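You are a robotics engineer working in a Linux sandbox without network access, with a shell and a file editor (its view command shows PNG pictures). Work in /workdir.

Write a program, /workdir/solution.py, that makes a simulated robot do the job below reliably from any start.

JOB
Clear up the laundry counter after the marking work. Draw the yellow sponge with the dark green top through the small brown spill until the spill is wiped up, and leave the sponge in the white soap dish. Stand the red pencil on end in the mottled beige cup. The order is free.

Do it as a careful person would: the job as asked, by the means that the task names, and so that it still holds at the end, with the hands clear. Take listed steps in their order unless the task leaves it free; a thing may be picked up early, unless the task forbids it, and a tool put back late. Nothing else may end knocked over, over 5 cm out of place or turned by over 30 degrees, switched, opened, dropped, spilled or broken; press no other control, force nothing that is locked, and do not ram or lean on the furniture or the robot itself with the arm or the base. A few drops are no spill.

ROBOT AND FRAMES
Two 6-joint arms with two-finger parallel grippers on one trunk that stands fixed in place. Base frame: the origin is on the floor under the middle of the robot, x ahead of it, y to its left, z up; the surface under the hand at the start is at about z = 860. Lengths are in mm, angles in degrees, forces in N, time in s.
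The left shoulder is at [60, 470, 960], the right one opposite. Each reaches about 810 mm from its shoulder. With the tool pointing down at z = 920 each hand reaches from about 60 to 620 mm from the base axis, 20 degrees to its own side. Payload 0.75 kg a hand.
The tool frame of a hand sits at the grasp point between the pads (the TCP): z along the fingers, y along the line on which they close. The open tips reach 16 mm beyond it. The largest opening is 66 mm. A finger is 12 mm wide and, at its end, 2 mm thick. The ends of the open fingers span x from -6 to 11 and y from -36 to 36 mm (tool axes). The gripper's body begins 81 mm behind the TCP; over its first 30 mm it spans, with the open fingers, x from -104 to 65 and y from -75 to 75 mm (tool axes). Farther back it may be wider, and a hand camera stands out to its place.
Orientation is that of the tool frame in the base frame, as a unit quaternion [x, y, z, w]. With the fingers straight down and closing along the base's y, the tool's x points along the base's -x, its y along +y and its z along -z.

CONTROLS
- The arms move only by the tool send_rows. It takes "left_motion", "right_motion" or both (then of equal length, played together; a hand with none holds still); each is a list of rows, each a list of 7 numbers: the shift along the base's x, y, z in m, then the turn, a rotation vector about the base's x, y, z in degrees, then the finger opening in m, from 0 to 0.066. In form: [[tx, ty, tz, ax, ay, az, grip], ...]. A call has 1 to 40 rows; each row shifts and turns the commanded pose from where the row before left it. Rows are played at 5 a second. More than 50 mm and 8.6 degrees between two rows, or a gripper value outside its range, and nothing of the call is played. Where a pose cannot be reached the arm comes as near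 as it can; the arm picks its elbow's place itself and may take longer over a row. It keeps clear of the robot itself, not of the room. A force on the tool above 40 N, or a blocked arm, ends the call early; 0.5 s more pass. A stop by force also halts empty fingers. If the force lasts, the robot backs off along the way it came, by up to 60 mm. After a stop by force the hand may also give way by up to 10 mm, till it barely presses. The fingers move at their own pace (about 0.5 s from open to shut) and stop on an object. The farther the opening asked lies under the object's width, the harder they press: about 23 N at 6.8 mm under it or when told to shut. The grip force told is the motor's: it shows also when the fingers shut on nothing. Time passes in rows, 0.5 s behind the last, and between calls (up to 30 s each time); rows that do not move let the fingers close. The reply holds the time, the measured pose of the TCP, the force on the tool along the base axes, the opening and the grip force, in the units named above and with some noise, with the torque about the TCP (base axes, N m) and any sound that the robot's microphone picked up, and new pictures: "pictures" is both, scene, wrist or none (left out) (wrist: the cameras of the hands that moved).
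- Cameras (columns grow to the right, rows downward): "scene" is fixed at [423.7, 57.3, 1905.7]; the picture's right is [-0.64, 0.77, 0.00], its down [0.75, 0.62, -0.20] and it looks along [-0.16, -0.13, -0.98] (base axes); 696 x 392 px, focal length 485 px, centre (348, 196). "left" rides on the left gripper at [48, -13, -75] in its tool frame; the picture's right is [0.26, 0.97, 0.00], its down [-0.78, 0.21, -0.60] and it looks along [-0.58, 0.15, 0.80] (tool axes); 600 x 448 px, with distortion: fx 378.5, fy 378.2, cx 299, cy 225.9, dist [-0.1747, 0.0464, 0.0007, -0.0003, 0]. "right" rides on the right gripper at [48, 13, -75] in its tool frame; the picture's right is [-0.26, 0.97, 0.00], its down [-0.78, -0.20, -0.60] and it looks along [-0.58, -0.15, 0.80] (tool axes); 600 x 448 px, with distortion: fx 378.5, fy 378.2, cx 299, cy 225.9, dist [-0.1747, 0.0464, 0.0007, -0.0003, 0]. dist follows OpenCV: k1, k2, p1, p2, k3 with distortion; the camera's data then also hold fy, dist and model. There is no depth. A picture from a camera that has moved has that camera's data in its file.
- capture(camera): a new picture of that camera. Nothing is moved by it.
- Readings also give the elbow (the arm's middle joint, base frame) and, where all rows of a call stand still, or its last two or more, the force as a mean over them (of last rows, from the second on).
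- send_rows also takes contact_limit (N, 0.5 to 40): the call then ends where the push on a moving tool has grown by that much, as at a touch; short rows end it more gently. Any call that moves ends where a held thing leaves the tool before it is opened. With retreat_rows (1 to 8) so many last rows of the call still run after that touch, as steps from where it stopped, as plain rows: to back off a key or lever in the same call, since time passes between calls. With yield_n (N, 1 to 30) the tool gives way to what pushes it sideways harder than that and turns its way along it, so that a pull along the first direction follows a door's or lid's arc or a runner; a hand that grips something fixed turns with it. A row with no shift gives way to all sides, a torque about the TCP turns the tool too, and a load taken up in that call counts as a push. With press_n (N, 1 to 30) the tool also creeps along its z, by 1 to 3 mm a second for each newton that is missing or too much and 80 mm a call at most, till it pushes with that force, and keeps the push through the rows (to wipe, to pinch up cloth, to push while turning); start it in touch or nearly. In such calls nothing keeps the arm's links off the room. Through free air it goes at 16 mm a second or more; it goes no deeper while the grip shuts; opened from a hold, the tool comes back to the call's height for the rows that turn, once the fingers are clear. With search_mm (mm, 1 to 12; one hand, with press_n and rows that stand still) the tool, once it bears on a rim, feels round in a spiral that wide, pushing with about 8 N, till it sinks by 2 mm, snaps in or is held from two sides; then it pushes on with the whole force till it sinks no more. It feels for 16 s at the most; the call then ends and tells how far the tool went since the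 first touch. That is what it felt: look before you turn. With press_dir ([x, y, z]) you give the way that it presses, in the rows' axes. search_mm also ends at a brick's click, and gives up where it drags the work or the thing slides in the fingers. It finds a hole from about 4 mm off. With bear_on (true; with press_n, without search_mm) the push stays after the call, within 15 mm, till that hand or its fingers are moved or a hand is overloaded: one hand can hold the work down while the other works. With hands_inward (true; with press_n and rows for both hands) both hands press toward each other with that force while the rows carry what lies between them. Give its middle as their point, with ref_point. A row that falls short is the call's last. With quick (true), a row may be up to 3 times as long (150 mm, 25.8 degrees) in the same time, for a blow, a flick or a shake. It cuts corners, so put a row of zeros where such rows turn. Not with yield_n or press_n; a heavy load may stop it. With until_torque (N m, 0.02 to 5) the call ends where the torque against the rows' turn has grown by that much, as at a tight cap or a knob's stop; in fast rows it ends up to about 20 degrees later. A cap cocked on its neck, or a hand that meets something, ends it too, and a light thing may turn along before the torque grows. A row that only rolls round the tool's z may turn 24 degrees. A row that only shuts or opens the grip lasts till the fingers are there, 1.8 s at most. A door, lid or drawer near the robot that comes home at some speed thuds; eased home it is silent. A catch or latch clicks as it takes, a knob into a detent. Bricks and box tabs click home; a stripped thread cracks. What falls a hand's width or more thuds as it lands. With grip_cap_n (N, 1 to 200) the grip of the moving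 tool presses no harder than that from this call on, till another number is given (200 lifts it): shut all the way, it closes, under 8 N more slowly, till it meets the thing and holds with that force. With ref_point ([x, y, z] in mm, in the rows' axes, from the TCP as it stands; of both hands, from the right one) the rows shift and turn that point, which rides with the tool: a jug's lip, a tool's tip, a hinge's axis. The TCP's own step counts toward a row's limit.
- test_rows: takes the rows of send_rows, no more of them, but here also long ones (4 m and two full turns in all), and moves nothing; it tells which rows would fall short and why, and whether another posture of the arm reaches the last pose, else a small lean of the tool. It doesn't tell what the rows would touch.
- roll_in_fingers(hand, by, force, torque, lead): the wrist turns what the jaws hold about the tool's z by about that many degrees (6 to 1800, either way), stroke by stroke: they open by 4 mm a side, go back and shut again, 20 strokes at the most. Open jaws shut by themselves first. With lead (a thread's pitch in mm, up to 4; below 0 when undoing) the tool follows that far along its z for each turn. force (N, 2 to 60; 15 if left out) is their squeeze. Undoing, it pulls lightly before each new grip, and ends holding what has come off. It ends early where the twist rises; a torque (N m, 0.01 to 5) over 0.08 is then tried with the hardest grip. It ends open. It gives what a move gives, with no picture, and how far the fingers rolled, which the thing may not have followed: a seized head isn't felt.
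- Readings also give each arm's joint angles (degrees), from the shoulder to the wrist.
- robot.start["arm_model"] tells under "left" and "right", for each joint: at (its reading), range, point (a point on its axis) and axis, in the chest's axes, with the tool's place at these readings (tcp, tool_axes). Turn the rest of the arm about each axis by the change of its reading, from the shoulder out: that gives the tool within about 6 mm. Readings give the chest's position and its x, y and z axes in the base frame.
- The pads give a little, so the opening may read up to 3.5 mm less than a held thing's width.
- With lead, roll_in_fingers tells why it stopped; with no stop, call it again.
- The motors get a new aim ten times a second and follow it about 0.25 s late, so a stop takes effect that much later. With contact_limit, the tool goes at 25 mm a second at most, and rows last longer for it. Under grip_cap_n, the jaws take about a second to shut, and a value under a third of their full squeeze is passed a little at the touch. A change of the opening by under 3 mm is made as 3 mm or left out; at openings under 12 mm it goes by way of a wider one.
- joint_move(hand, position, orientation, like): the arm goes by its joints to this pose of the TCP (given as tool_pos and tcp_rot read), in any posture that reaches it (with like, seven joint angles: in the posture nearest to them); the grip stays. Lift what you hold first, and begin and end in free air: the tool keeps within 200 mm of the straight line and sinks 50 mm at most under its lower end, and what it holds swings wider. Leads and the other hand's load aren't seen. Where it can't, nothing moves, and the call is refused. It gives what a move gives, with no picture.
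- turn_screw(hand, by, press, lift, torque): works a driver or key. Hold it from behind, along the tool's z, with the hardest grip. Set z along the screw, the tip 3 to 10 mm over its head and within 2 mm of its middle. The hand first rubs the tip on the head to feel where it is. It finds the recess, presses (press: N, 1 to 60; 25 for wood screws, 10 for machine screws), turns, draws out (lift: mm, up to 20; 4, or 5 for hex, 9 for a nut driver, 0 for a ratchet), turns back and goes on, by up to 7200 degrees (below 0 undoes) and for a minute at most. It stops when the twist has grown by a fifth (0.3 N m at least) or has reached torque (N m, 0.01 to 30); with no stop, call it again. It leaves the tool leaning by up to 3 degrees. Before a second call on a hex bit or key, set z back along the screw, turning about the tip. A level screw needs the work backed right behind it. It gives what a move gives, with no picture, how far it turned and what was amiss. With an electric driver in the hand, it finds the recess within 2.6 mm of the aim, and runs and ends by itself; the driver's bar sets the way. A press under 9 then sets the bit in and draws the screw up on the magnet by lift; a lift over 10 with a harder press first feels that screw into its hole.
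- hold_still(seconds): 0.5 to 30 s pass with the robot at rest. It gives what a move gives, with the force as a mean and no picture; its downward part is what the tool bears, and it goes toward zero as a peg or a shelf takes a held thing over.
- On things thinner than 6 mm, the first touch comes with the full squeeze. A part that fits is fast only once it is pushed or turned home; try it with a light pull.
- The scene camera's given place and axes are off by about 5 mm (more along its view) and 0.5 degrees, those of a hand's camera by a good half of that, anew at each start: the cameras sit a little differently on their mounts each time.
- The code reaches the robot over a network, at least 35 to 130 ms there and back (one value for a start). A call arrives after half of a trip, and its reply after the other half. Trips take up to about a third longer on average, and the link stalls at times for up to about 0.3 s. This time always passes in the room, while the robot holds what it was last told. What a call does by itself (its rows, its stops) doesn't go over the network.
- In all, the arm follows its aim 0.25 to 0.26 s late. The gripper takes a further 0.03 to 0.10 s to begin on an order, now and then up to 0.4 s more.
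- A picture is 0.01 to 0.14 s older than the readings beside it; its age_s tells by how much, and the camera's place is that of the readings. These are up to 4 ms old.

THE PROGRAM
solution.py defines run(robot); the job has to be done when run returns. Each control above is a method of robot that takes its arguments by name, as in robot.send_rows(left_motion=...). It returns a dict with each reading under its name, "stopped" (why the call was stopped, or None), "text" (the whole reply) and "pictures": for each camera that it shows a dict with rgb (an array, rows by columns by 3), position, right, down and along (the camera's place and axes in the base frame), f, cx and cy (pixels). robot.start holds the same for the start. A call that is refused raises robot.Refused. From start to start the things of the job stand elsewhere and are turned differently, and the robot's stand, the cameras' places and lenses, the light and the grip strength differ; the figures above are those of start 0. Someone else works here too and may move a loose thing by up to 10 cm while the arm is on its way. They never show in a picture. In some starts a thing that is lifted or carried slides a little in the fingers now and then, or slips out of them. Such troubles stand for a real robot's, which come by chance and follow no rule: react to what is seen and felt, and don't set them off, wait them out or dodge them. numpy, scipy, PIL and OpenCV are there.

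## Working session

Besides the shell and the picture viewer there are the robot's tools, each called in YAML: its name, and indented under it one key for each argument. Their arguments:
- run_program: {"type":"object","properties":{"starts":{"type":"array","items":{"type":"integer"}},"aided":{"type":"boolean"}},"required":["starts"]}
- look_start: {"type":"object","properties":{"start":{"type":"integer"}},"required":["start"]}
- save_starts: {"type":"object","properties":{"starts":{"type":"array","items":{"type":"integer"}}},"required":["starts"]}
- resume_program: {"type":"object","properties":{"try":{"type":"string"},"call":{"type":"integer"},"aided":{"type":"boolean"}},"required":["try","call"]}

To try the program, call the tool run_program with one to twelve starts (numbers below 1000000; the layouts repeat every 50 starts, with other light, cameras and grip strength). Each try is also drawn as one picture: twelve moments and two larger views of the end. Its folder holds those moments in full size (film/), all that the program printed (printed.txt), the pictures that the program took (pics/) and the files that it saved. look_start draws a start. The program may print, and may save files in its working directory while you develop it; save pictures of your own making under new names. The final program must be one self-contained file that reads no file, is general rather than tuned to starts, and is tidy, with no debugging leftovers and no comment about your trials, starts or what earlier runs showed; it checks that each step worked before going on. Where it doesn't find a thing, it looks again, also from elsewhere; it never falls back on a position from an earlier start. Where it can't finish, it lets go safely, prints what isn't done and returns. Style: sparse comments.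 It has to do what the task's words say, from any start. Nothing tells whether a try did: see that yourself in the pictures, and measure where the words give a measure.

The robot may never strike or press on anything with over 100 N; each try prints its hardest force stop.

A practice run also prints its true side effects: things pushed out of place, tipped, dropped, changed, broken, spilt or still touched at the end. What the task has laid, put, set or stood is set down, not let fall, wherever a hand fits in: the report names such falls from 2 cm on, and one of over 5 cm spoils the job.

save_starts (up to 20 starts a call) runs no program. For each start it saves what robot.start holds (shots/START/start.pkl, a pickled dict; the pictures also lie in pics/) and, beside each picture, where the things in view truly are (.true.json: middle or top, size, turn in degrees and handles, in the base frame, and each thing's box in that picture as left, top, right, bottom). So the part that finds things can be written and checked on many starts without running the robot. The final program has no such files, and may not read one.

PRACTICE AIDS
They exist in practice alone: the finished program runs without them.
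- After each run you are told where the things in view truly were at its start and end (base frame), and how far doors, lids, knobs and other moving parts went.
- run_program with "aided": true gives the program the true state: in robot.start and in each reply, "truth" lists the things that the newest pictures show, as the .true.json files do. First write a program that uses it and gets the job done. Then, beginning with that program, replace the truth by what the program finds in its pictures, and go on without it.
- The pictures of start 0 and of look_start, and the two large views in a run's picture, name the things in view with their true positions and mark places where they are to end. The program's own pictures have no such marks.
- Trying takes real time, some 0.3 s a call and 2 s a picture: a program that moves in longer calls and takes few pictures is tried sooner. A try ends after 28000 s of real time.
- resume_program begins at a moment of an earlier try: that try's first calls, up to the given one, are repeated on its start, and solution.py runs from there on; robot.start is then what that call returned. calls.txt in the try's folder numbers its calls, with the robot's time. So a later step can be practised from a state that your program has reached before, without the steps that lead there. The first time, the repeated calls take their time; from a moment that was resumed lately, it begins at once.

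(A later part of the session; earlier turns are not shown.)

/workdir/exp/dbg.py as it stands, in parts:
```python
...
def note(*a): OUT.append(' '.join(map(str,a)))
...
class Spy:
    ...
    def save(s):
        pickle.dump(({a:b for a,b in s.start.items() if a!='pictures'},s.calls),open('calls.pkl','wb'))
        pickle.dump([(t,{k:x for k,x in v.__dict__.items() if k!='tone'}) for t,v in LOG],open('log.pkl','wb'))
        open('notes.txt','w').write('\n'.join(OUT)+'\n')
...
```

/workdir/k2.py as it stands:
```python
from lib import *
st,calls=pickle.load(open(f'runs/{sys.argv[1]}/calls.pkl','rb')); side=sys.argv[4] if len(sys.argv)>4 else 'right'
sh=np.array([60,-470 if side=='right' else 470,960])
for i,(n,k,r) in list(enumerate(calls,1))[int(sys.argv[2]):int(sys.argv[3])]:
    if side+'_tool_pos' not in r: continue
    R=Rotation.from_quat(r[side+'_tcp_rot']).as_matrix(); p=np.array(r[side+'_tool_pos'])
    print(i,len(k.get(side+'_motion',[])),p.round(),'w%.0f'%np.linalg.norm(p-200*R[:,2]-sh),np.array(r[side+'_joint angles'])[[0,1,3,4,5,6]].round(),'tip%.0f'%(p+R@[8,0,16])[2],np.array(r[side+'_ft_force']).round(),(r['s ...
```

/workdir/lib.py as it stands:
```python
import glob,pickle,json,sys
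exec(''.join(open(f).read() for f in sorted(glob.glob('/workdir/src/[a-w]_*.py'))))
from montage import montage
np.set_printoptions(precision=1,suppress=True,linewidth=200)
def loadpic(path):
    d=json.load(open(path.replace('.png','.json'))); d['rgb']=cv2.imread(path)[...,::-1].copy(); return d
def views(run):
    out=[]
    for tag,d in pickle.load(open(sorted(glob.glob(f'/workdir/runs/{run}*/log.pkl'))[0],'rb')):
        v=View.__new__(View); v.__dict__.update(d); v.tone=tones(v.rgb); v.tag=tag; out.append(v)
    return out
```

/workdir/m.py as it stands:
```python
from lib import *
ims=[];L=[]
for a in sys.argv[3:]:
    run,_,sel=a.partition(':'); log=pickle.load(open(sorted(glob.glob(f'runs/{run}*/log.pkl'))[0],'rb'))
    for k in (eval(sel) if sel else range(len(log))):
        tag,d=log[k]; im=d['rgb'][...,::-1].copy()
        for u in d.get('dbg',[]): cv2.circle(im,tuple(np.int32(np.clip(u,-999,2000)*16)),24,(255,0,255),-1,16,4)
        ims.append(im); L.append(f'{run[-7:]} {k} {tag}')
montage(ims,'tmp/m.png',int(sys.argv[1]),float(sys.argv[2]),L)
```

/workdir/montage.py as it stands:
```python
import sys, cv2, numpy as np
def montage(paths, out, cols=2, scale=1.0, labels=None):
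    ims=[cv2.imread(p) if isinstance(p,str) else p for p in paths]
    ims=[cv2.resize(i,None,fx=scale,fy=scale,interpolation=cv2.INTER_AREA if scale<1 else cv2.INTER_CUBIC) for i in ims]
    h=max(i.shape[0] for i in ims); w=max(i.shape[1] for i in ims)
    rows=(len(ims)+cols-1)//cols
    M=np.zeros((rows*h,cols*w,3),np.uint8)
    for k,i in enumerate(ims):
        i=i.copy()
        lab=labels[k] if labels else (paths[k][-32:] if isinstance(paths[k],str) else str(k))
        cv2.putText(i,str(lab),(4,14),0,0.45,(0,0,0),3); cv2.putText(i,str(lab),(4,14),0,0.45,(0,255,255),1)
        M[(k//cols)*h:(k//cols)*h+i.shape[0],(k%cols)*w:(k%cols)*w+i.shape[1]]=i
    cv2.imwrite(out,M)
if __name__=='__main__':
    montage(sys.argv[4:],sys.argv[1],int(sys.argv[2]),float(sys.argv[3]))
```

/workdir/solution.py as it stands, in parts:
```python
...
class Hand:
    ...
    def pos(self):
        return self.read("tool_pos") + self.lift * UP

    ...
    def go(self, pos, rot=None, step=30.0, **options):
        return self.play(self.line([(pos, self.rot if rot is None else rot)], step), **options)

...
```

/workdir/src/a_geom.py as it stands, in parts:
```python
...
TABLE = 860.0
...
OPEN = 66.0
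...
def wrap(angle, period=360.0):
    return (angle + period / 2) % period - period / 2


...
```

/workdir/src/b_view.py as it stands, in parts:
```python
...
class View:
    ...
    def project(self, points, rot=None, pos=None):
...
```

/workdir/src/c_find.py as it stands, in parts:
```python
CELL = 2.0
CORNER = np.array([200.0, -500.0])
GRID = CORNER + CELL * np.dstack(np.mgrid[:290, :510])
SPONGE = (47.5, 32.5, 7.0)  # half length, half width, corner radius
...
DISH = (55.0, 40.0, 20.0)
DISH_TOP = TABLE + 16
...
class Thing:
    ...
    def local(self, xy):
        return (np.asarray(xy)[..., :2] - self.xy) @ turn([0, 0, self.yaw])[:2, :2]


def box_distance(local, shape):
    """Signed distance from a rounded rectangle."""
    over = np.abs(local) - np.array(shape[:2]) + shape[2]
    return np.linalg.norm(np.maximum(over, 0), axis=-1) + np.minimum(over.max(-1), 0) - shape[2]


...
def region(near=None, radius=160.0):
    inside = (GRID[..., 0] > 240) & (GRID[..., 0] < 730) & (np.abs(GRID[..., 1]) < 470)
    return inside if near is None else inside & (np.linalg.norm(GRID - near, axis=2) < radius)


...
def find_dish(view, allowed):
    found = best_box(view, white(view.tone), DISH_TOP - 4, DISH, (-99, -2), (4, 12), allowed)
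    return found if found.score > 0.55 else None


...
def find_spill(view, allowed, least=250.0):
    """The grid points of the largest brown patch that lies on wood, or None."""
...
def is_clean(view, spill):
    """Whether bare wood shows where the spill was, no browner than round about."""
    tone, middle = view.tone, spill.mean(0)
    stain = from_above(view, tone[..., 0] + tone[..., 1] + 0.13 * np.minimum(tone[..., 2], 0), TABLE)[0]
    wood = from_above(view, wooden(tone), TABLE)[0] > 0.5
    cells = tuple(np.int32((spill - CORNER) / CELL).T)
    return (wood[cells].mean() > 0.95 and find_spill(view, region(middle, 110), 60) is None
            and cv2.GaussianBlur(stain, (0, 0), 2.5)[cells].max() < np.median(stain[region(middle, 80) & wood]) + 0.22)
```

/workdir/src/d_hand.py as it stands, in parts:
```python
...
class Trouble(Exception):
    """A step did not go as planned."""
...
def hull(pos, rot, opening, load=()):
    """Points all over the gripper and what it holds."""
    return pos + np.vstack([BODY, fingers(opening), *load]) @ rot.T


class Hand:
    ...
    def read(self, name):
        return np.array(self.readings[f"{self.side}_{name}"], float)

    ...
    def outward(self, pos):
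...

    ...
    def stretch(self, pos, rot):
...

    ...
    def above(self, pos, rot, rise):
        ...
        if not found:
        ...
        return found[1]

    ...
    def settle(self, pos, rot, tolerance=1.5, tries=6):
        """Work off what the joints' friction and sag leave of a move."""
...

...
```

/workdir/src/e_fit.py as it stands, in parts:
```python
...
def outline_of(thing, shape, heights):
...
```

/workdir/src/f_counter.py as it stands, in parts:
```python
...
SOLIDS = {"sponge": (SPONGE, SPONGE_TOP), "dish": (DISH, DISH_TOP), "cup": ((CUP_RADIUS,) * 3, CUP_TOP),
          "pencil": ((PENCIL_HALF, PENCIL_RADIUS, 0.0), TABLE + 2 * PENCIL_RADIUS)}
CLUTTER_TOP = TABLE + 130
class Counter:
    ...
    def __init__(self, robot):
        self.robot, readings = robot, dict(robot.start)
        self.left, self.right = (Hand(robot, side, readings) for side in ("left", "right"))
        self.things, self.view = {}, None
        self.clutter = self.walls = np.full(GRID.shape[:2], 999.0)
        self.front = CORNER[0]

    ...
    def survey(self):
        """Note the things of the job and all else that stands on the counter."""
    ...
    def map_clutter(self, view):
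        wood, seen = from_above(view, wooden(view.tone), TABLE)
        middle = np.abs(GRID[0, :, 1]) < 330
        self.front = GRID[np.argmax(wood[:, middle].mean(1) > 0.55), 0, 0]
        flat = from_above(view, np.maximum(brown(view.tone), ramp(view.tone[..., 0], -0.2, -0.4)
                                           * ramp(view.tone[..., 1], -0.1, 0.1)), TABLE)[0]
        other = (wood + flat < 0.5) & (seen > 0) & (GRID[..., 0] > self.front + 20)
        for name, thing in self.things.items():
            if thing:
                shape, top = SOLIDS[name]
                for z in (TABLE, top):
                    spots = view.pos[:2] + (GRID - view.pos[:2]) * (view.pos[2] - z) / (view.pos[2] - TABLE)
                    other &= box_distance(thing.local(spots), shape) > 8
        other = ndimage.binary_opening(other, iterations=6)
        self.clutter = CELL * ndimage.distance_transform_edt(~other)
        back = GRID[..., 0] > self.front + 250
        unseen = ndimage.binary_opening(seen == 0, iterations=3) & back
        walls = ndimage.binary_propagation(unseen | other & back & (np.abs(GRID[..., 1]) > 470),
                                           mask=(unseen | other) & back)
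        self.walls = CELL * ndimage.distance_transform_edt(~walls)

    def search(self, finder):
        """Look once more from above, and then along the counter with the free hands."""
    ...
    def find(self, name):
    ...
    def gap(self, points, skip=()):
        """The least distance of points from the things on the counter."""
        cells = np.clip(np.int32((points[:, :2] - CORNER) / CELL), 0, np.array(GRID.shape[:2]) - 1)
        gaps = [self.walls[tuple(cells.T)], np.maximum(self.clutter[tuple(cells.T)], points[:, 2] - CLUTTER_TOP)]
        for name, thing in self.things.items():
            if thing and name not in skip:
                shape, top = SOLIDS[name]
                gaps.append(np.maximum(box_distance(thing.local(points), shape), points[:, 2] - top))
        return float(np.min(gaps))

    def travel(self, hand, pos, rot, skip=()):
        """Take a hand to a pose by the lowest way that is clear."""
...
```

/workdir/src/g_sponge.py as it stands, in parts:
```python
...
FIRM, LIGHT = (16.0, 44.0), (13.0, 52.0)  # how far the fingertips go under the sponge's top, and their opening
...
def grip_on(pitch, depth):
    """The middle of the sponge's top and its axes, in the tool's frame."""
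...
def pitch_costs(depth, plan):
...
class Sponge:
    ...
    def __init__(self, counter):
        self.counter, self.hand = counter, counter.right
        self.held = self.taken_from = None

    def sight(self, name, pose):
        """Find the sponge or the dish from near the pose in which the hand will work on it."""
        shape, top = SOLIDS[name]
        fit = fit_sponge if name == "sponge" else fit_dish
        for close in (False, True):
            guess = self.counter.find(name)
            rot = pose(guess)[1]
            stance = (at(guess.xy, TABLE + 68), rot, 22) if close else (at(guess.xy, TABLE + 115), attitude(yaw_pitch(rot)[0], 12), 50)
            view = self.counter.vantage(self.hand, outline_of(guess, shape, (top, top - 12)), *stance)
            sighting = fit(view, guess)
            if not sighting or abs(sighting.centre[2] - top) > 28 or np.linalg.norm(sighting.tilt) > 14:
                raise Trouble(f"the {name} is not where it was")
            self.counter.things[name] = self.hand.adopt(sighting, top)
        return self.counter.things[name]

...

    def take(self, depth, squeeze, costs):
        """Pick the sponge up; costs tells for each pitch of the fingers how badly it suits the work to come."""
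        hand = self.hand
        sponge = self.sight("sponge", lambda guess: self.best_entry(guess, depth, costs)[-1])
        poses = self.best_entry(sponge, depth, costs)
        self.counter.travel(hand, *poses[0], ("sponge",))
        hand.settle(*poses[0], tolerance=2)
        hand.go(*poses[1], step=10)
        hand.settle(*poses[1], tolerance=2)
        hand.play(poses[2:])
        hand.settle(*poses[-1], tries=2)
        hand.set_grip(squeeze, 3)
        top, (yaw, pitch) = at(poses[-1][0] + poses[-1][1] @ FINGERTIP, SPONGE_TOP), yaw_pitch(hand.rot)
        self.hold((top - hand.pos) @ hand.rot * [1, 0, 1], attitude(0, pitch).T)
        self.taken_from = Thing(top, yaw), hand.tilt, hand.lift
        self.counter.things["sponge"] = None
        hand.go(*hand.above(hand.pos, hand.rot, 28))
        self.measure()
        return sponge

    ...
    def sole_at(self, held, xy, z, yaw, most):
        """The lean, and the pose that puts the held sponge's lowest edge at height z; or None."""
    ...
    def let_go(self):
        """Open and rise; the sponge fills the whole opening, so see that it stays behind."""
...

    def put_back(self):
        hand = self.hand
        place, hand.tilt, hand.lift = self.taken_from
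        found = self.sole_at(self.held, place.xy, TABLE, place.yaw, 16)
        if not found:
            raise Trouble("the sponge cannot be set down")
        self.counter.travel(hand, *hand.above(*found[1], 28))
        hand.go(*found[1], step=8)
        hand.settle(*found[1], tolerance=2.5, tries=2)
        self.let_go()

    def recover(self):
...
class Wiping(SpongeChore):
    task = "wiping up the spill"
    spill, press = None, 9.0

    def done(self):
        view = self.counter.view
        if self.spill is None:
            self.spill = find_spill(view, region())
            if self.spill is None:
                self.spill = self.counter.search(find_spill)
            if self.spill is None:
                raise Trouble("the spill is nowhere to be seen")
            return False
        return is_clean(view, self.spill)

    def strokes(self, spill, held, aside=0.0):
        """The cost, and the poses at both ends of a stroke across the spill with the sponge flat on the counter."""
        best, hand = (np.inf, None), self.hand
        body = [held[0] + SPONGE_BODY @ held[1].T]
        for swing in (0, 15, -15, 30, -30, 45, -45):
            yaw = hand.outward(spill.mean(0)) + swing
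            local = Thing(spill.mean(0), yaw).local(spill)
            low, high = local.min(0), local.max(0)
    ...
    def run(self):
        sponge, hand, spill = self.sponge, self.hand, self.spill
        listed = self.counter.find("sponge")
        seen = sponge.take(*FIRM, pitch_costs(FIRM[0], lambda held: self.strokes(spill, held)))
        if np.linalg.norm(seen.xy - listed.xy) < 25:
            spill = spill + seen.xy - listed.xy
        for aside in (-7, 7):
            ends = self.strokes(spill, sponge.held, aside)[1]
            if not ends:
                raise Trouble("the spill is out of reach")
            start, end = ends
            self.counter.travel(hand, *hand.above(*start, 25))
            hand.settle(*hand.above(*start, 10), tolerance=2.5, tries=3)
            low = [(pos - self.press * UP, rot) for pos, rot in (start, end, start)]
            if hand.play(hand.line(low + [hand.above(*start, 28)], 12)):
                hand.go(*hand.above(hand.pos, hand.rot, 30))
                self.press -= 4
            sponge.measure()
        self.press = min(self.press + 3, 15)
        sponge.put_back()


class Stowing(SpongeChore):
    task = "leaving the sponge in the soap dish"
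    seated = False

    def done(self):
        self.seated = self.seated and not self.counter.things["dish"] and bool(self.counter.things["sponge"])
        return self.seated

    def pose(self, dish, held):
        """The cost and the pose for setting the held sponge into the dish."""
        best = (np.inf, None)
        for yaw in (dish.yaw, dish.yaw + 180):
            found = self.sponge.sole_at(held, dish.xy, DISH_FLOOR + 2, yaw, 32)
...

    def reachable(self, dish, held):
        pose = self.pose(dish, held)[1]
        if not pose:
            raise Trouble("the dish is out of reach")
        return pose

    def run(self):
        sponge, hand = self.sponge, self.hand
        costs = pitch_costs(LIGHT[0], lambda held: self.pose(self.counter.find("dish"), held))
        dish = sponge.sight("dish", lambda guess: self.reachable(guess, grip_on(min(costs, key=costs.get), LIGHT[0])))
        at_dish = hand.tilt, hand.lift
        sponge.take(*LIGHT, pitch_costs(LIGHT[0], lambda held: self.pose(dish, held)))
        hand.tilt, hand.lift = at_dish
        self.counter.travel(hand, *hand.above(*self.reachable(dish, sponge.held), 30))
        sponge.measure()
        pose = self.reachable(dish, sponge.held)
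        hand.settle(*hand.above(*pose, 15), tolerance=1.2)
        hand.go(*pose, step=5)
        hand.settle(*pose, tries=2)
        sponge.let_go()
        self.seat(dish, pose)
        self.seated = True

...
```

```bash
cd /workdir && python3 - <<'E'
def sub(f,a,b):
    s=open(f).read(); assert s.count(a)==1,(f,a,s.count(a)); open(f,'w').write(s.replace(a,b))
sub('src/f_counter.py','''        self.things, self.view = {}, None
        self.clutter = self.walls = np.full(GRID.shape[:2], 999.0)
''','''        self.things, self.view, self.spill = {}, None, None
        self.clutter = self.walls = self.bare = np.full(GRID.shape[:2], 999.0)  # distances from these
''')
sub('src/f_counter.py','''        for name, thing in self.things.items():
            if thing:
                shape, top = SOLIDS[name]
                for z in (TABLE, top):
                    spots = view.pos[:2] + (GRID - view.pos[:2]) * (view.pos[2] - z) / (view.pos[2] - TABLE)
                    other &= box_distance(thing.local(spots), shape) > 8
        other = ndimage.binary_opening(other, iterations=6)
''','''        known = np.zeros_like(other)
        for name, thing in self.things.items():
            if thing:
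                shape, top = SOLIDS[name]
                for z in (TABLE, top):
                    spots = view.pos[:2] + (GRID - view.pos[:2]) * (view.pos[2] - z) / (view.pos[2] - TABLE)
                    known |= box_distance(thing.local(spots), shape) < 8
        self.bare = CELL * ndimage.distance_transform_edt(~ndimage.binary_opening((wood < 0.5) & ~known, iterations=3))
        other = ndimage.binary_opening(other & ~known, iterations=6)
''')
sub('src/f_counter.py','''        cells = np.clip(np.int32((points[:, :2] - CORNER) / CELL), 0, np.array(GRID.shape[:2]) - 1)
        gaps = [self.walls[tuple(cells.T)], np.maximum(self.clutter[tuple(cells.T)], points[:, 2] - CLUTTER_TOP)]
''','''        cells = cells_of(points)
        gaps = [self.walls[cells], np.maximum(self.clutter[cells], points[:, 2] - CLUTTER_TOP)]
''')
sub('src/c_find.py','''    cells = tuple(np.int32((spill - CORNER) / CELL).T)
''','''    cells = cells_of(spill)
''')
sub('src/c_find.py','''def box_distance(local, shape):''','''def cells_of(points):
    return tuple(np.clip(np.int32((points[:, :2] - CORNER) / CELL), 0, np.array(GRID.shape[:2]) - 1).T)


def box_distance(local, shape):''')
sub('src/g_sponge.py','''    def put_back(self):
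        hand = self.hand
        place, hand.tilt, hand.lift = self.taken_from
        found = self.sole_at(self.held, place.xy, TABLE, place.yaw, 16)
        if not found:
            raise Trouble("the sponge cannot be set down")
        self.counter.travel(hand, *hand.above(*found[1], 28))
        hand.go(*found[1], step=8)
        hand.settle(*found[1], tolerance=2.5, tries=2)
        self.let_go()
''','''    def resting_pose(self):
        """The pose for setting the sponge on bare wood within easy reach, near where it lay."""
        counter, hand, place, spots, options = self.counter, self.hand, self.taken_from, [], []
        for shift in itertools.product(range(-140, 141, 20), repeat=2):
            for yaw in (place.yaw, hand.outward(place.xy + shift)):
                spot = Thing(place.xy + shift, yaw)
                points = outline_of(spot, SPONGE, [TABLE])
                gap = min(counter.gap(points), counter.bare[cells_of(points)].min())
                if counter.spill is not None:
                    gap = min(gap, box_distance(spot.local(counter.spill), SPONGE).min())
                spots.append((0.1 * np.hypot(*shift) + 0.04 * abs(wrap(yaw - place.yaw)) + max(0, 25 - gap), spot))
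        for cost, spot in sorted(spots, key=first)[:40]:
            found = self.sole_at(self.held, spot.xy, TABLE, spot.yaw, 12)
            if found:
                lean, pose = found
                gap = counter.gap(hull(*pose, OPEN))
                options.append((cost + 2 * lean + 2 * max(0, 20 - gap) + 0.3 * max(0, hand.stretch(*pose) - 530), pose))
        if not options:
            raise Trouble("the sponge cannot be set down")
        return min(options, key=first)[1]

    def put_back(self):
        hand = self.hand
        hand.tilt, hand.lift = self.level
        pose = self.resting_pose()
        self.counter.travel(hand, *hand.above(*pose, 28))
        hand.go(*pose, step=8)
        hand.settle(*pose, tolerance=2.5, tries=2)
        self.let_go()
''')
sub('src/g_sponge.py','''        self.held = self.taken_from = None

    def sight''','''        self.held = self.taken_from = self.level = None

    def sight''')
sub('src/g_sponge.py','''        self.taken_from = Thing(top, yaw), hand.tilt, hand.lift
''','''        self.taken_from, self.level = Thing(top, yaw), level or (hand.tilt, hand.lift)
''')
sub('src/g_sponge.py','''    def take(self, depth, squeeze, costs):''','''    def take(self, depth, squeeze, costs, level=None):''')
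sub('src/g_sponge.py','np.linalg.norm(sighting.tilt) > 14','np.linalg.norm(sighting.tilt) > 24')
sub('src/g_sponge.py','''    spill, press = None, 9.0

    def done(self):
        view = self.counter.view
        if self.spill is None:
            self.spill = find_spill(view, region())
            if self.spill is None:
                self.spill = self.counter.search(find_spill)
            if self.spill is None:
                raise Trouble("the spill is nowhere to be seen")
            return False
        return is_clean(view, self.spill)
''','''    press = 9.0

    def done(self):
        counter = self.counter
        if counter.spill is not None:
            return is_clean(counter.view, counter.spill)
        counter.spill = find_spill(counter.view, region())
        if counter.spill is None:
            counter.spill = counter.search(find_spill)
        if counter.spill is None:
            raise Trouble("the spill is nowhere to be seen")
        return False
''')
sub('src/g_sponge.py','sponge, hand, spill = self.sponge, self.hand, self.spill','sponge, hand, spill = self.sponge, self.hand, self.counter.spill')
sub('src/g_sponge.py','''    seated = False

''','''    seated, dish, at_dish = False, None, None

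''')
sub('src/g_sponge.py','''        sponge, hand = self.sponge, self.hand
        costs = pitch_costs(LIGHT[0], lambda held: self.pose(self.counter.find("dish"), held))
        dish = sponge.sight("dish", lambda guess: self.reachable(guess, grip_on(min(costs, key=costs.get), LIGHT[0])))
        at_dish = hand.tilt, hand.lift
        sponge.take(*LIGHT, pitch_costs(LIGHT[0], lambda held: self.pose(dish, held)))
        hand.tilt, hand.lift = at_dish
''','''        sponge, hand, things = self.sponge, self.hand, self.counter.things
        if self.dish and self.covers(things["dish"] or self.dish):
            things["dish"] = things["dish"] or self.dish
            sponge.take(*FIRM, pitch_costs(FIRM[0], lambda held: [0]), self.at_dish)
            sponge.put_back()
            self.counter.survey()
        costs = pitch_costs(LIGHT[0], lambda held: self.pose(self.counter.find("dish"), held))
        dish = sponge.sight("dish", lambda guess: self.reachable(guess, grip_on(min(costs, key=costs.get), LIGHT[0])))
        self.dish, self.at_dish = dish, (hand.tilt, hand.lift)
        sponge.take(*LIGHT, pitch_costs(LIGHT[0], lambda held: self.pose(dish, held)))
        hand.tilt, hand.lift = self.at_dish
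''')
sub('src/g_sponge.py','''    def reachable(self, dish, held):''','''    def covers(self, dish):
        points = outline_of(self.counter.find("sponge"), SPONGE, [TABLE])
        return box_distance(dish.local(points), DISH).min() < -3

    def reachable(self, dish, held):''')
sub('src/w_run.py','tries=5','tries=6')
sub('p1.py','W.spill','C.spill') if False else None
E
sed -i 's/W\.spill/C.spill/g' p1.py
cat > exp/full.py <<'E'


_run=run
def run(robot):
    robot=Spy(robot)
    try: _run(robot)
    finally:
        robot.save(); print('calls',len(robot.calls))
def _trace(cls,name):
    f=getattr(cls,name)
    def g(self,*a,**k):
        note('>>',cls.__name__,name,'call',len(self.counter.robot.calls) if hasattr(self,'counter') else len(self.robot.calls))
        if name in('nudge','search'): print('  *',name)
        r=f(self,*a,**k)
        if name=='done': note('   done ->',r)
        return r
    setattr(cls,name,g)
for _c,_ns in ((Wiping,'run done'),(Stowing,'run done seat nudge'),(Standing,'run done take line_up put_back recover'),(Sponge,'take let_go put_back recover'),(Counter,'search')):
    for _n in _ns.split(): _trace(_c,_n)
_attempt=attempt
def attempt(step,*a):
    def g(*a):
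        try: return step(*a)
        except Trouble as t: note('TROUBLE',t); raise
    return _attempt(g,*a)
E
./build.sh exp/dbg.py exp/full.py
```

```text
1673 solution.py
```

run_program:
  starts: [0,7,24]

```text
start 0: the program ran to its end; ended at 216 s after 114 calls; force stops 0; side effects: none; picture: runs/022_start0/film.png
truly, at the start (base frame, mm): sponge middle [322.0, -251.0, 876.0]; soap dish middle [605.0, -240.0, 868.0], turned 112.0 degrees; eye pencil middle [315.0, 38.0, 864.0], turned 175.0 degrees; brush cup middle [364.0, 184.0, 905.0], turned 58.0 degrees; ultrasonic cleaner start button middle [521.0, 220.0, 909.0], slid to -0.0 (shut 0.0, open 4.0); ultrasonic cleaner lid middle [608.0, 260.0, 984.0], turned to -0.0 degrees (shut 0.0, open 105.0); ultrasonic cleaner middle [592.0, 260.0, 920.0], turned -90.0 degrees
truly, at the end (base frame, mm): sponge middle [632.0, -197.0, 886.0]; soap dish middle [625.0, -184.0, 868.0], turned 111.0 degrees; eye pencil middle [365.0, 177.0, 923.0], turned -153.0 degrees; brush cup middle [364.0, 184.0, 905.0], turned 58.0 degrees; green wiping cloth middle [412.0, -522.0, 863.0], its own corners [[313.0, -418.0, 863.0], [307.0, -616.0, 863.0], [506.0, -622.0, 864.0], [512.0, -425.0, 865.0]], 100% lying open
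truly, parts that move: ultrasonic cleaner start button slides from 0 (shut) to 4 (open) mm: -0 at the start, -0 to -0 on the way, -0 at the end; ultrasonic cleaner lid turns from 0 (shut) to 105 (open) degrees: -0 at the start, -0 to -0 on the way, -0 at the end; battery charger spring contact slides from 0 (shut) to 4 (open) mm: -0 at the start, -0 to -0 on the way, -0 at the end; cleaning cupboard right door turns from 0 (shut) to 100 (open) degrees: 0 at the start, 0 to 0 on the way, 0 at the end; hand vacuum power button slides from 0 (shut) to 2 (open) mm: -0 at the start, -0 to -0 on the way, -0 at the end; laundry chest top drawer slides from 0 (shut) to 420 (open) mm: 0 at the start, 0 to 0 on the way, 0 at the end
Trouble: the sponge does not lie in the dish.
Trouble: the sponge is out of reach.
Trouble: the sponge is out of reach.
Trouble: the sponge is out of reach.
Trouble: the sponge is out of reach.
Trouble: the sponge is out of reach.
Not done: leaving the sponge in the soap dish.
calls 114

start 7: the program ran to its end; ended at 253 s after 125 calls; force stops 5, the hardest at 51 N; side effects: none; picture: runs/022_start7/film.png
truly, at the start (base frame, mm): sponge middle [403.0, -36.0, 876.0]; soap dish middle [633.0, -194.0, 868.0], turned 170.0 degrees; eye pencil middle [374.0, 239.0, 864.0], turned 6.0 degrees; brush cup middle [551.0, 186.0, 905.0], turned 156.0 degrees; ultrasonic cleaner start button middle [571.0, 370.0, 909.0], slid to -0.0 (shut 0.0, open 4.0); green wiping cloth middle [462.0, -372.0, 863.0], its own corners [[363.0, -268.0, 863.0], [357.0, -466.0, 863.0], [556.0, -472.0, 864.0], [562.0, -275.0, 865.0]], 100% lying open; ultrasonic cleaner lid middle [658.0, 410.0, 984.0], turned to -0.0 degrees (shut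 0.0, open 105.0)
truly, at the end (base frame, mm): sponge middle [633.0, -192.0, 880.0]; soap dish middle [633.0, -194.0, 868.0], turned 170.0 degrees; eye pencil middle [565.0, 172.0, 931.0], turned 42.0 degrees; brush cup middle [551.0, 186.0, 905.0], turned 156.0 degrees; green wiping cloth middle [462.0, -372.0, 863.0], its own corners [[363.0, -268.0, 863.0], [357.0, -466.0, 863.0], [556.0, -472.0, 864.0], [562.0, -275.0, 865.0]], 100% lying open; mixing cup middle [470.0, 650.0, 903.0], turned -90.0 degrees; ultrasonic cleaner start button middle [571.0, 370.0, 909.0], slid to -0.0 (shut 0.0, open 4.0); towel warmer door middle [627.0, -611.0, 1059.0], turned to -0.0 degrees (shut 0.0, open 110.0)
truly, parts that move: ultrasonic cleaner start button slides from 0 (shut) to 4 (open) mm: -0 at the start, -0 to -0 on the way, -0 at the end; ultrasonic cleaner lid turns from 0 (shut) to 105 (open) degrees: -0 at the start, -0 to -0 on the way, -0 at the end; towel warmer door turns from 0 (shut) to 110 (open) degrees: 0 at the start, 0 to 0 on the way, -0 at the end; cleaning cupboard right door turns from 0 (shut) to 100 (open) degrees: 0 at the start, 0 to 0 on the way, 0 at the end; hand vacuum power button slides from 0 (shut) to 2 (open) mm: -0 at the start, -0 to -0 on the way, -0 at the end; battery charger spring contact slides from 0 (shut) to 4 (open) mm: -0 at the start, -0 to -0 on the way, -0 at the end
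   !! 74 [] stopped in row 17 (right hand): the force on the tool passed its limit at 48 N (the readings are from after th
Trouble: the arm was stopped on its way.
   !! 79 [] stopped in row 17 (right hand): the force on the tool passed its limit at 48 N (the readings are from after th
Trouble: the arm was stopped on its way.
   !! 84 [] stopped in row 16 (right hand): the force on the tool passed its limit at 41 N (the readings are from after th
Trouble: the arm was stopped on its way.
   !! 89 [] stopped in row 16 (right hand): the force on the tool passed its limit at 42 N (the readings are from after th
Trouble: the arm was stopped on its way.
   !! 94 [] stopped in row 17 (right hand): the force on the tool passed its limit at 51 N (the readings are from after th
Trouble: the arm was stopped on its way.
Not done: leaving the sponge in the soap dish.
calls 125

start 24: the program ran to its end; ended at 205 s after 102 calls; force stops 0; side effects: none; picture: runs/022_start24/film.png
truly, at the start (base frame, mm): sponge middle [386.0, -20.0, 876.0]; soap dish middle [667.0, -138.0, 868.0], turned -26.0 degrees; eye pencil middle [404.0, 133.0, 864.0], turned 148.0 degrees; brush cup middle [410.0, 253.0, 905.0], turned -22.0 degrees; ultrasonic cleaner start button middle [571.0, 320.0, 909.0], slid to -0.0 (shut 0.0, open 4.0); ultrasonic cleaner lid middle [658.0, 360.0, 984.0], turned to -0.0 degrees (shut 0.0, open 105.0)
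truly, at the end (base frame, mm): sponge middle [668.0, -138.0, 880.0]; soap dish middle [667.0, -138.0, 868.0], turned -25.0 degrees; eye pencil middle [412.0, 246.0, 923.0], turned -141.0 degrees; brush cup middle [410.0, 253.0, 905.0], turned -22.0 degrees; mixing cup middle [470.0, 600.0, 903.0], turned -90.0 degrees; green wiping cloth middle [462.0, -422.0, 863.0], its own corners [[363.0, -318.0, 863.0], [357.0, -516.0, 863.0], [556.0, -522.0, 864.0], [562.0, -325.0, 865.0]], 100% lying open; ultrasonic cleaner start button middle [571.0, 320.0, 909.0], slid to -0.0 (shut 0.0, open 4.0)
truly, parts that move: ultrasonic cleaner start button slides from 0 (shut) to 4 (open) mm: -0 at the start, -0 to -0 on the way, -0 at the end; ultrasonic cleaner lid turns from 0 (shut) to 105 (open) degrees: -0 at the start, -0 to -0 on the way, -0 at the end; battery charger spring contact slides from 0 (shut) to 4 (open) mm: -0 at the start, -0 to -0 on the way, -0 at the end; cleaning cupboard right door turns from 0 (shut) to 100 (open) degrees: 0 at the start, 0 to 0 on the way, 0 at the end; hand vacuum power button slides from 0 (shut) to 2 (open) mm: -0 at the start, -0 to -0 on the way, -0 at the end
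calls 102
```

```bash
cd /workdir && sed -n 1,200p runs/022_start0/notes.txt | cut -c1-220 | sed -n 20,75p
```

```text
>> Sponge put_back call 30
>> Sponge let_go call 32
10 call 35 put_back/g/let_go right [ 353.9 -272.9  938.3] [22. 30.] 65.9 0.1
     held shift [ 0.2 -0.4 -2. ] [ 1.   1.8 -1.9] 0.97
11 call 37 scene
>> Wiping done call 37
   done -> True
12 call 38 scene
>> Stowing done call 38
   done -> False
>> Stowing run call 38
13 call 40 run/sight/vantage right [ 538.1 -167.8  983.5] [-66.  13.] 65.9 0.0
     fit_dish {'yaw': np.float64(112.26), 'score': np.float64(0.84), 'centre': array([ 604.8, -244.6,  877.2]), 'tilt': array([2.1, 2.4, 0. ])}
14 call 42 run/sight/vantage right [ 577.6 -191.8  930.8] [-67.  34.] 65.9 0.1
     fit_dish {'yaw': np.float64(111.66), 'score': np.float64(0.95), 'centre': array([ 629.2, -194.7,  876.1]), 'tilt': array([ 1.8, -0.4, -0. ])}
>> Sponge take call 42
15 call 44 take/sight/vantage right [ 295.9 -283.1  993.3] [17. 12.] 65.9 0.0
     fit_sponge {'yaw': np.float64(20.56), 'score': np.float64(1.0), 'centre': array([ 358. , -275.1,  885. ]), 'tilt': array([-3. ,  0.4,  0. ])}
16 call 46 take/sight/vantage right [ 310.3 -288.1  925.7] [21. 32.] 65.9 0.1
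     fit_sponge {'yaw': np.float64(19.81), 'score': np.float64(1.0), 'centre': array([ 362.6, -270.5,  891.8]), 'tilt': array([-0.7, -1.8, -0. ])}
17 call 56 g/take/measure right [ 365.5 -279.3  929.5] [20. 33.] 53.2 3.4
     held shift [0.5 0.2 0.1] [-0.8 -0.6 -1.3] 0.96
18 call 58 g/run/measure right [ 617.4 -204.9  937.9] [-247.   36.] 53.2 3.1
     held shift [-0.2  1.   0.5] [-1.1 -0.3  1.6] 0.91
>> Sponge let_go call 63
19 call 66 run/g/let_go right [ 619.5 -202.4  966.1] [-250.   37.] 65.9 0.2
     held shift [-11.9   9.3 -28.8] [  5.5 -11.  -18.6] 0.61
>> Stowing seat call 66
20 call 68 g/seat/vantage right [ 654.1 -289.7  938.5] [-249.   38.] 65.9 0.0
     fit_sponge None
TROUBLE the sponge does not lie in the dish
>> Sponge recover call 68
21 call 73 scene
>> Stowing done call 73
   done -> False
>> Stowing run call 73
>> Sponge take call 73
TROUBLE the sponge is out of reach
>> Sponge recover call 73
22 call 76 scene
>> Stowing done call 76
   done -> False
>> Stowing run call 76
>> Sponge take call 76
TROUBLE the sponge is out of reach
>> Sponge recover call 76
23 call 79 scene
>> Stowing done call 79
   done -> False
>> Stowing run call 79
>> Sponge take call 79
TROUBLE the sponge is out of reach
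>> Sponge recover call 79
24 call 82 scene
>> Stowing done call 82
   done -> False
```

View /workdir/runs/022_start0/film.png

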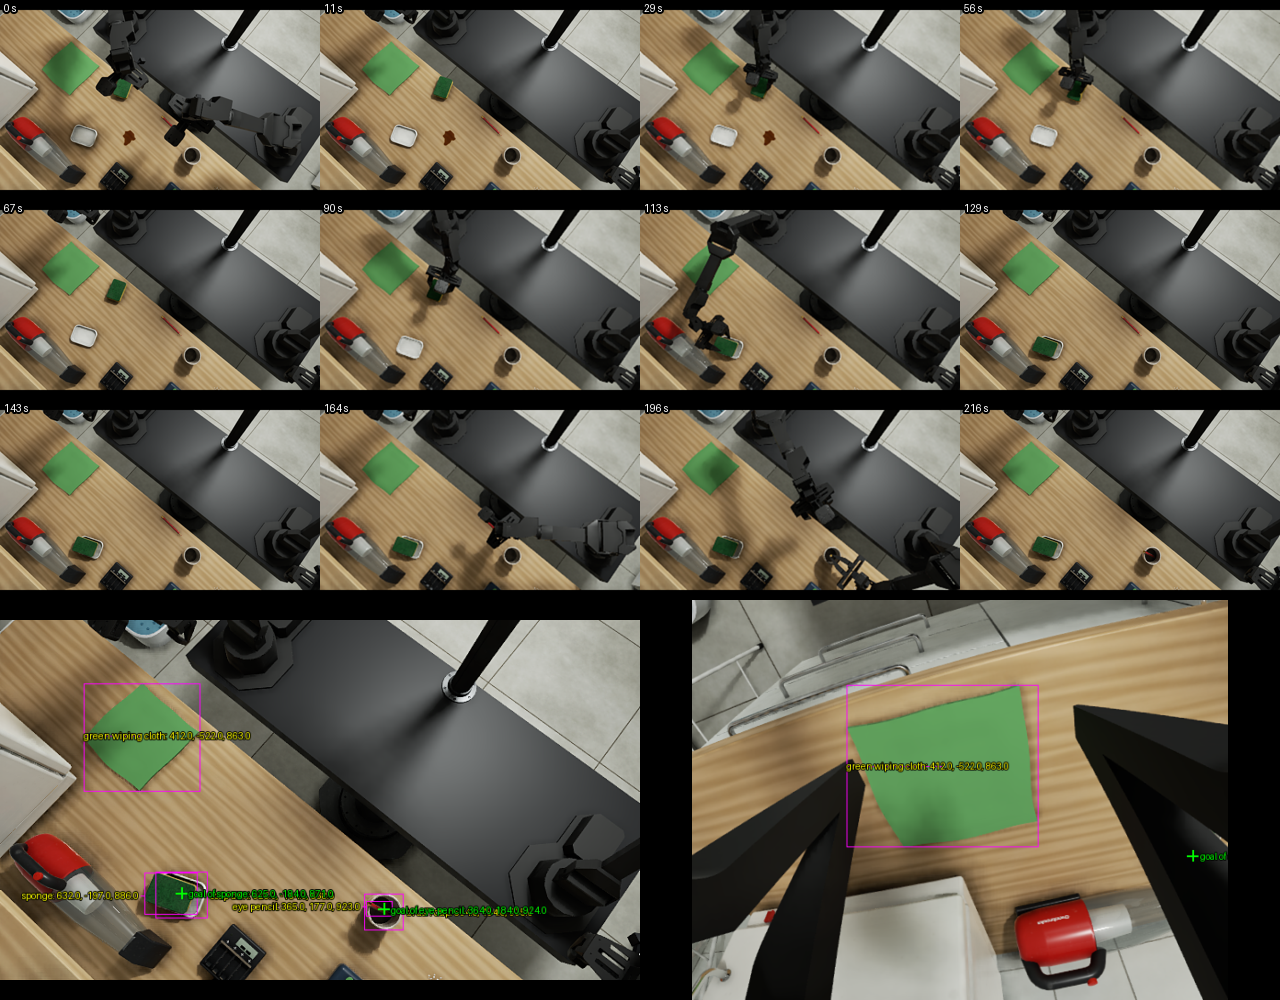

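```bash
cd /workdir && python3 m.py 3 0.7 "022_start0:[13,14,17,18,19,20]" && python3 k2.py 022_start0 56 69 && sed -n 28,60p runs/022_start7/notes.txt | cut -c1-200; python3 k2.py 022_start7 66 76
```

```text
57 26 [ 617. -205.  940.] w583 [  14.   50.   43.   38.   77. -110.] tip923 [-8. -3.  4.] 
58 1 [ 617. -205.  940.] w582 [  14.   50.   43.   38.   77. -110.] tip923 [-7. -3.  3.] 
59 1 [ 615. -204.  933.] w573 [  14.   47.   49.   38.   72. -111.] tip916 [33.  8. -0.] 
60 1 [ 614. -203.  931.] w571 [  15.   47.   50.   38.   71. -111.] tip915 [31.  7. -1.] 
61 3 [ 612. -204.  915.] w567 [  15.   47.   53.   39.   70. -114.] tip899 [4. 1. 6.] 
62 1 [ 613. -205.  914.] w568 [  15.   48.   52.   39.   70. -113.] tip897 [-28.  -8.  -2.] 
63 1 [ 617. -204.  921.] w571 [  15.   48.   51.   39.   70. -112.] tip904 [-23.  -6.  -3.] 
64 3 [ 618. -203.  922.] w571 [  15.   48.   50.   39.   70. -112.] tip905 [-22.  -6.  -2.] 
65 10 [ 620. -202.  968.] w572 [  14.   44.   49.   39.   70. -112.] tip952 [33.  8.  2.] 
66 1 [ 620. -202.  968.] w572 [  14.   44.   50.   39.   70. -112.] tip952 [27.  7.  1.] 
67 4 [ 654. -290.  940.] w577 [   5.   49.   47.   43.   73. -124.] tip925 [-31.  -2.  -4.] 
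68 1 [ 654. -290.  940.] w576 [   5.   49.   47.   44.   73. -124.] tip925 [-24.  -2.  -0.] 
69 2 [ 654. -290.  940.] w577 [   5.   49.   47.   44.   73. -124.] tip925 [-22.  -2.  -0.] 
>> Wiping done call 42
   done -> True
12 call 43 scene
>> Stowing done call 43
   done -> False
>> Stowing run call 43
13 call 45 run/sight/vantage right [ 538.2 -183.2  984.8] [-12.  14.] 65.9 0.0
     fit_dish {'yaw': np.float64(170.12), 'score': np.float64(0.83), 'centre': array([ 637.4, -189.4,  885.6]), 'tilt': array([ 1.6, -0.7,  0. ])}
14 call 47 run/sight/vantage right [ 572.9 -179.9  929.7] [-9. 32.] 65.9 0.1
     fit_dish {'yaw': np.float64(170.22), 'score': np.float64(0.83), 'centre': array([ 634.6, -192.9,  874.7]), 'tilt': array([-0.2, -0.7, -0. ])}
>> Sponge take call 47
15 call 49 take/sight/vantage right [386.  -51.4 973. ] [-37.  13.] 65.9 0.1
     fit_sponge {'yaw': np.float64(146.41), 'score': np.float64(1.0), 'centre': array([428.4, -83.8, 888.6]), 'tilt': array([0.3, 0.8, 0. ])}
16 call 51 take/sight/vantage right [385.8 -58.9 920.4] [-33.  32.] 65.9 0.1
     fit_sponge {'yaw': np.float64(146.6), 'score': np.float64(1.0), 'centre': array([429.2, -86.1, 890.7]), 'tilt': array([-0.7, -0.2, -0. ])}
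17 call 60 g/take/measure right [436.6 -72.5 929.3] [-34.  32.] 51.1 3.2
     fit_held None
18 call 62 g/run/measure right [ 632.1 -191.4  927.8] [-10.  30.] 51.1 3.4
     fit_held None
>> Sponge let_go call 66
19 call 69 run/g/let_go right [ 633.5 -191.   940.5] [-10.  32.] 65.9 0.1
     held shift [ 1.   0.8 -1.9] [-1.2  2.3  0.8] 1.0
>> Stowing seat call 69
20 call 71 g/seat/vantage right [ 570.2 -181.5  945.6] [-10.  32.] 65.9 0.1
     fit_sponge {'yaw': np.float64(172.47), 'score': np.float64(1.0), 'centre': array([ 634. , -191.5,  895.2]), 'tilt': array([-0.4, -0.1, -0. ])}
21 call 73 scene
>> Stowing done call 73
   done -> False
>> Stowing run call 73
TROUBLE the arm was stopped on its way
>> Sponge recover call 74
22 call 78 scene
>> Stowing done call 78
67 3 [ 633. -192.  902.] w561 [ 32.  46.  55. -24.  55.  51.] tip884 [-8. -5. -1.] 
68 11 [ 633. -191.  939.] w573 [ 32.  45.  49. -22.  62.  48.] tip921 [-0.  0. -8.] 
69 1 [ 634. -191.  939.] w573 [ 32.  45.  49. -22.  62.  48.] tip921 [ 0.  1. -8.] 
70 3 [ 570. -182.  944.] w528 [ 37.  33.  70. -26.  56.  58.] tip926 [19. 15.  1.] 
71 1 [ 570. -182.  944.] w527 [ 37.  33.  70. -26.  56.  58.] tip927 [19. 13.  0.] 
72 21 [ 230. -470. 1143.] w416 [ -3. -34. 105.   3. 108.  -2.] tip1126 [7. 1. 7.] 
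74 19 [ 551. -424. 1047.] w538 [ 10.  20.  66. -11.  84.  90.] tip1030 [3. 3. 9.] in row 17 (r
75 2 [ 551. -424. 1047.] w538 [ 10.  20.  66. -11.  84.  90.] tip1030 [4. 3. 9.] 
76 2 [ 551. -424. 1047.] w537 [ 10.  20.  66. -11.  84.  90.] tip1030 [-0.  2.  6.] 
```

View /workdir/tmp/m.png

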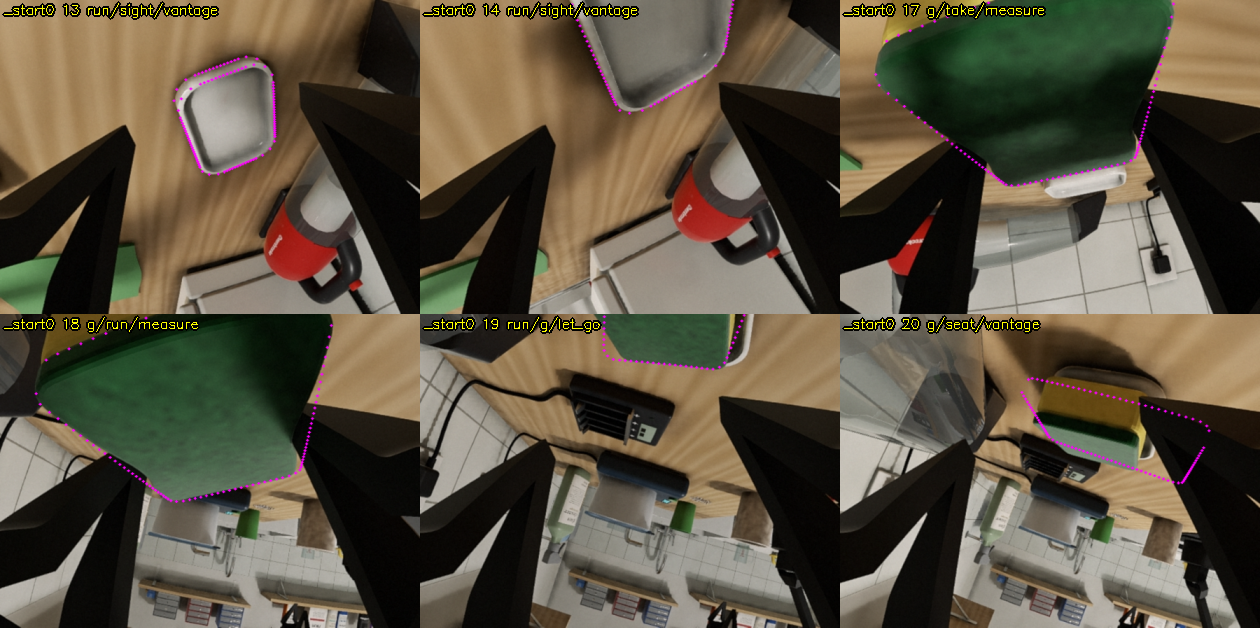

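```bash
cd /workdir && cat > s4.py <<'E'
from lib import *
v=views('022_start7')[21]
d=find_dish(v,region()); print(d.__dict__)
im=v.rgb[...,::-1].copy()
for u in v.project(outline_of(d,DISH,[DISH_TOP])): cv2.circle(im,tuple(np.int32(u)),1,(255,0,255),-1)
cv2.imwrite('tmp/a.png',cv2.resize(im,None,fx=1.6,fy=1.6))
E
python3 s4.py
```

```text
{'xy': array([ 664., -462.]), 'yaw': 84.0, 'score': 0.8955023288726807}
```

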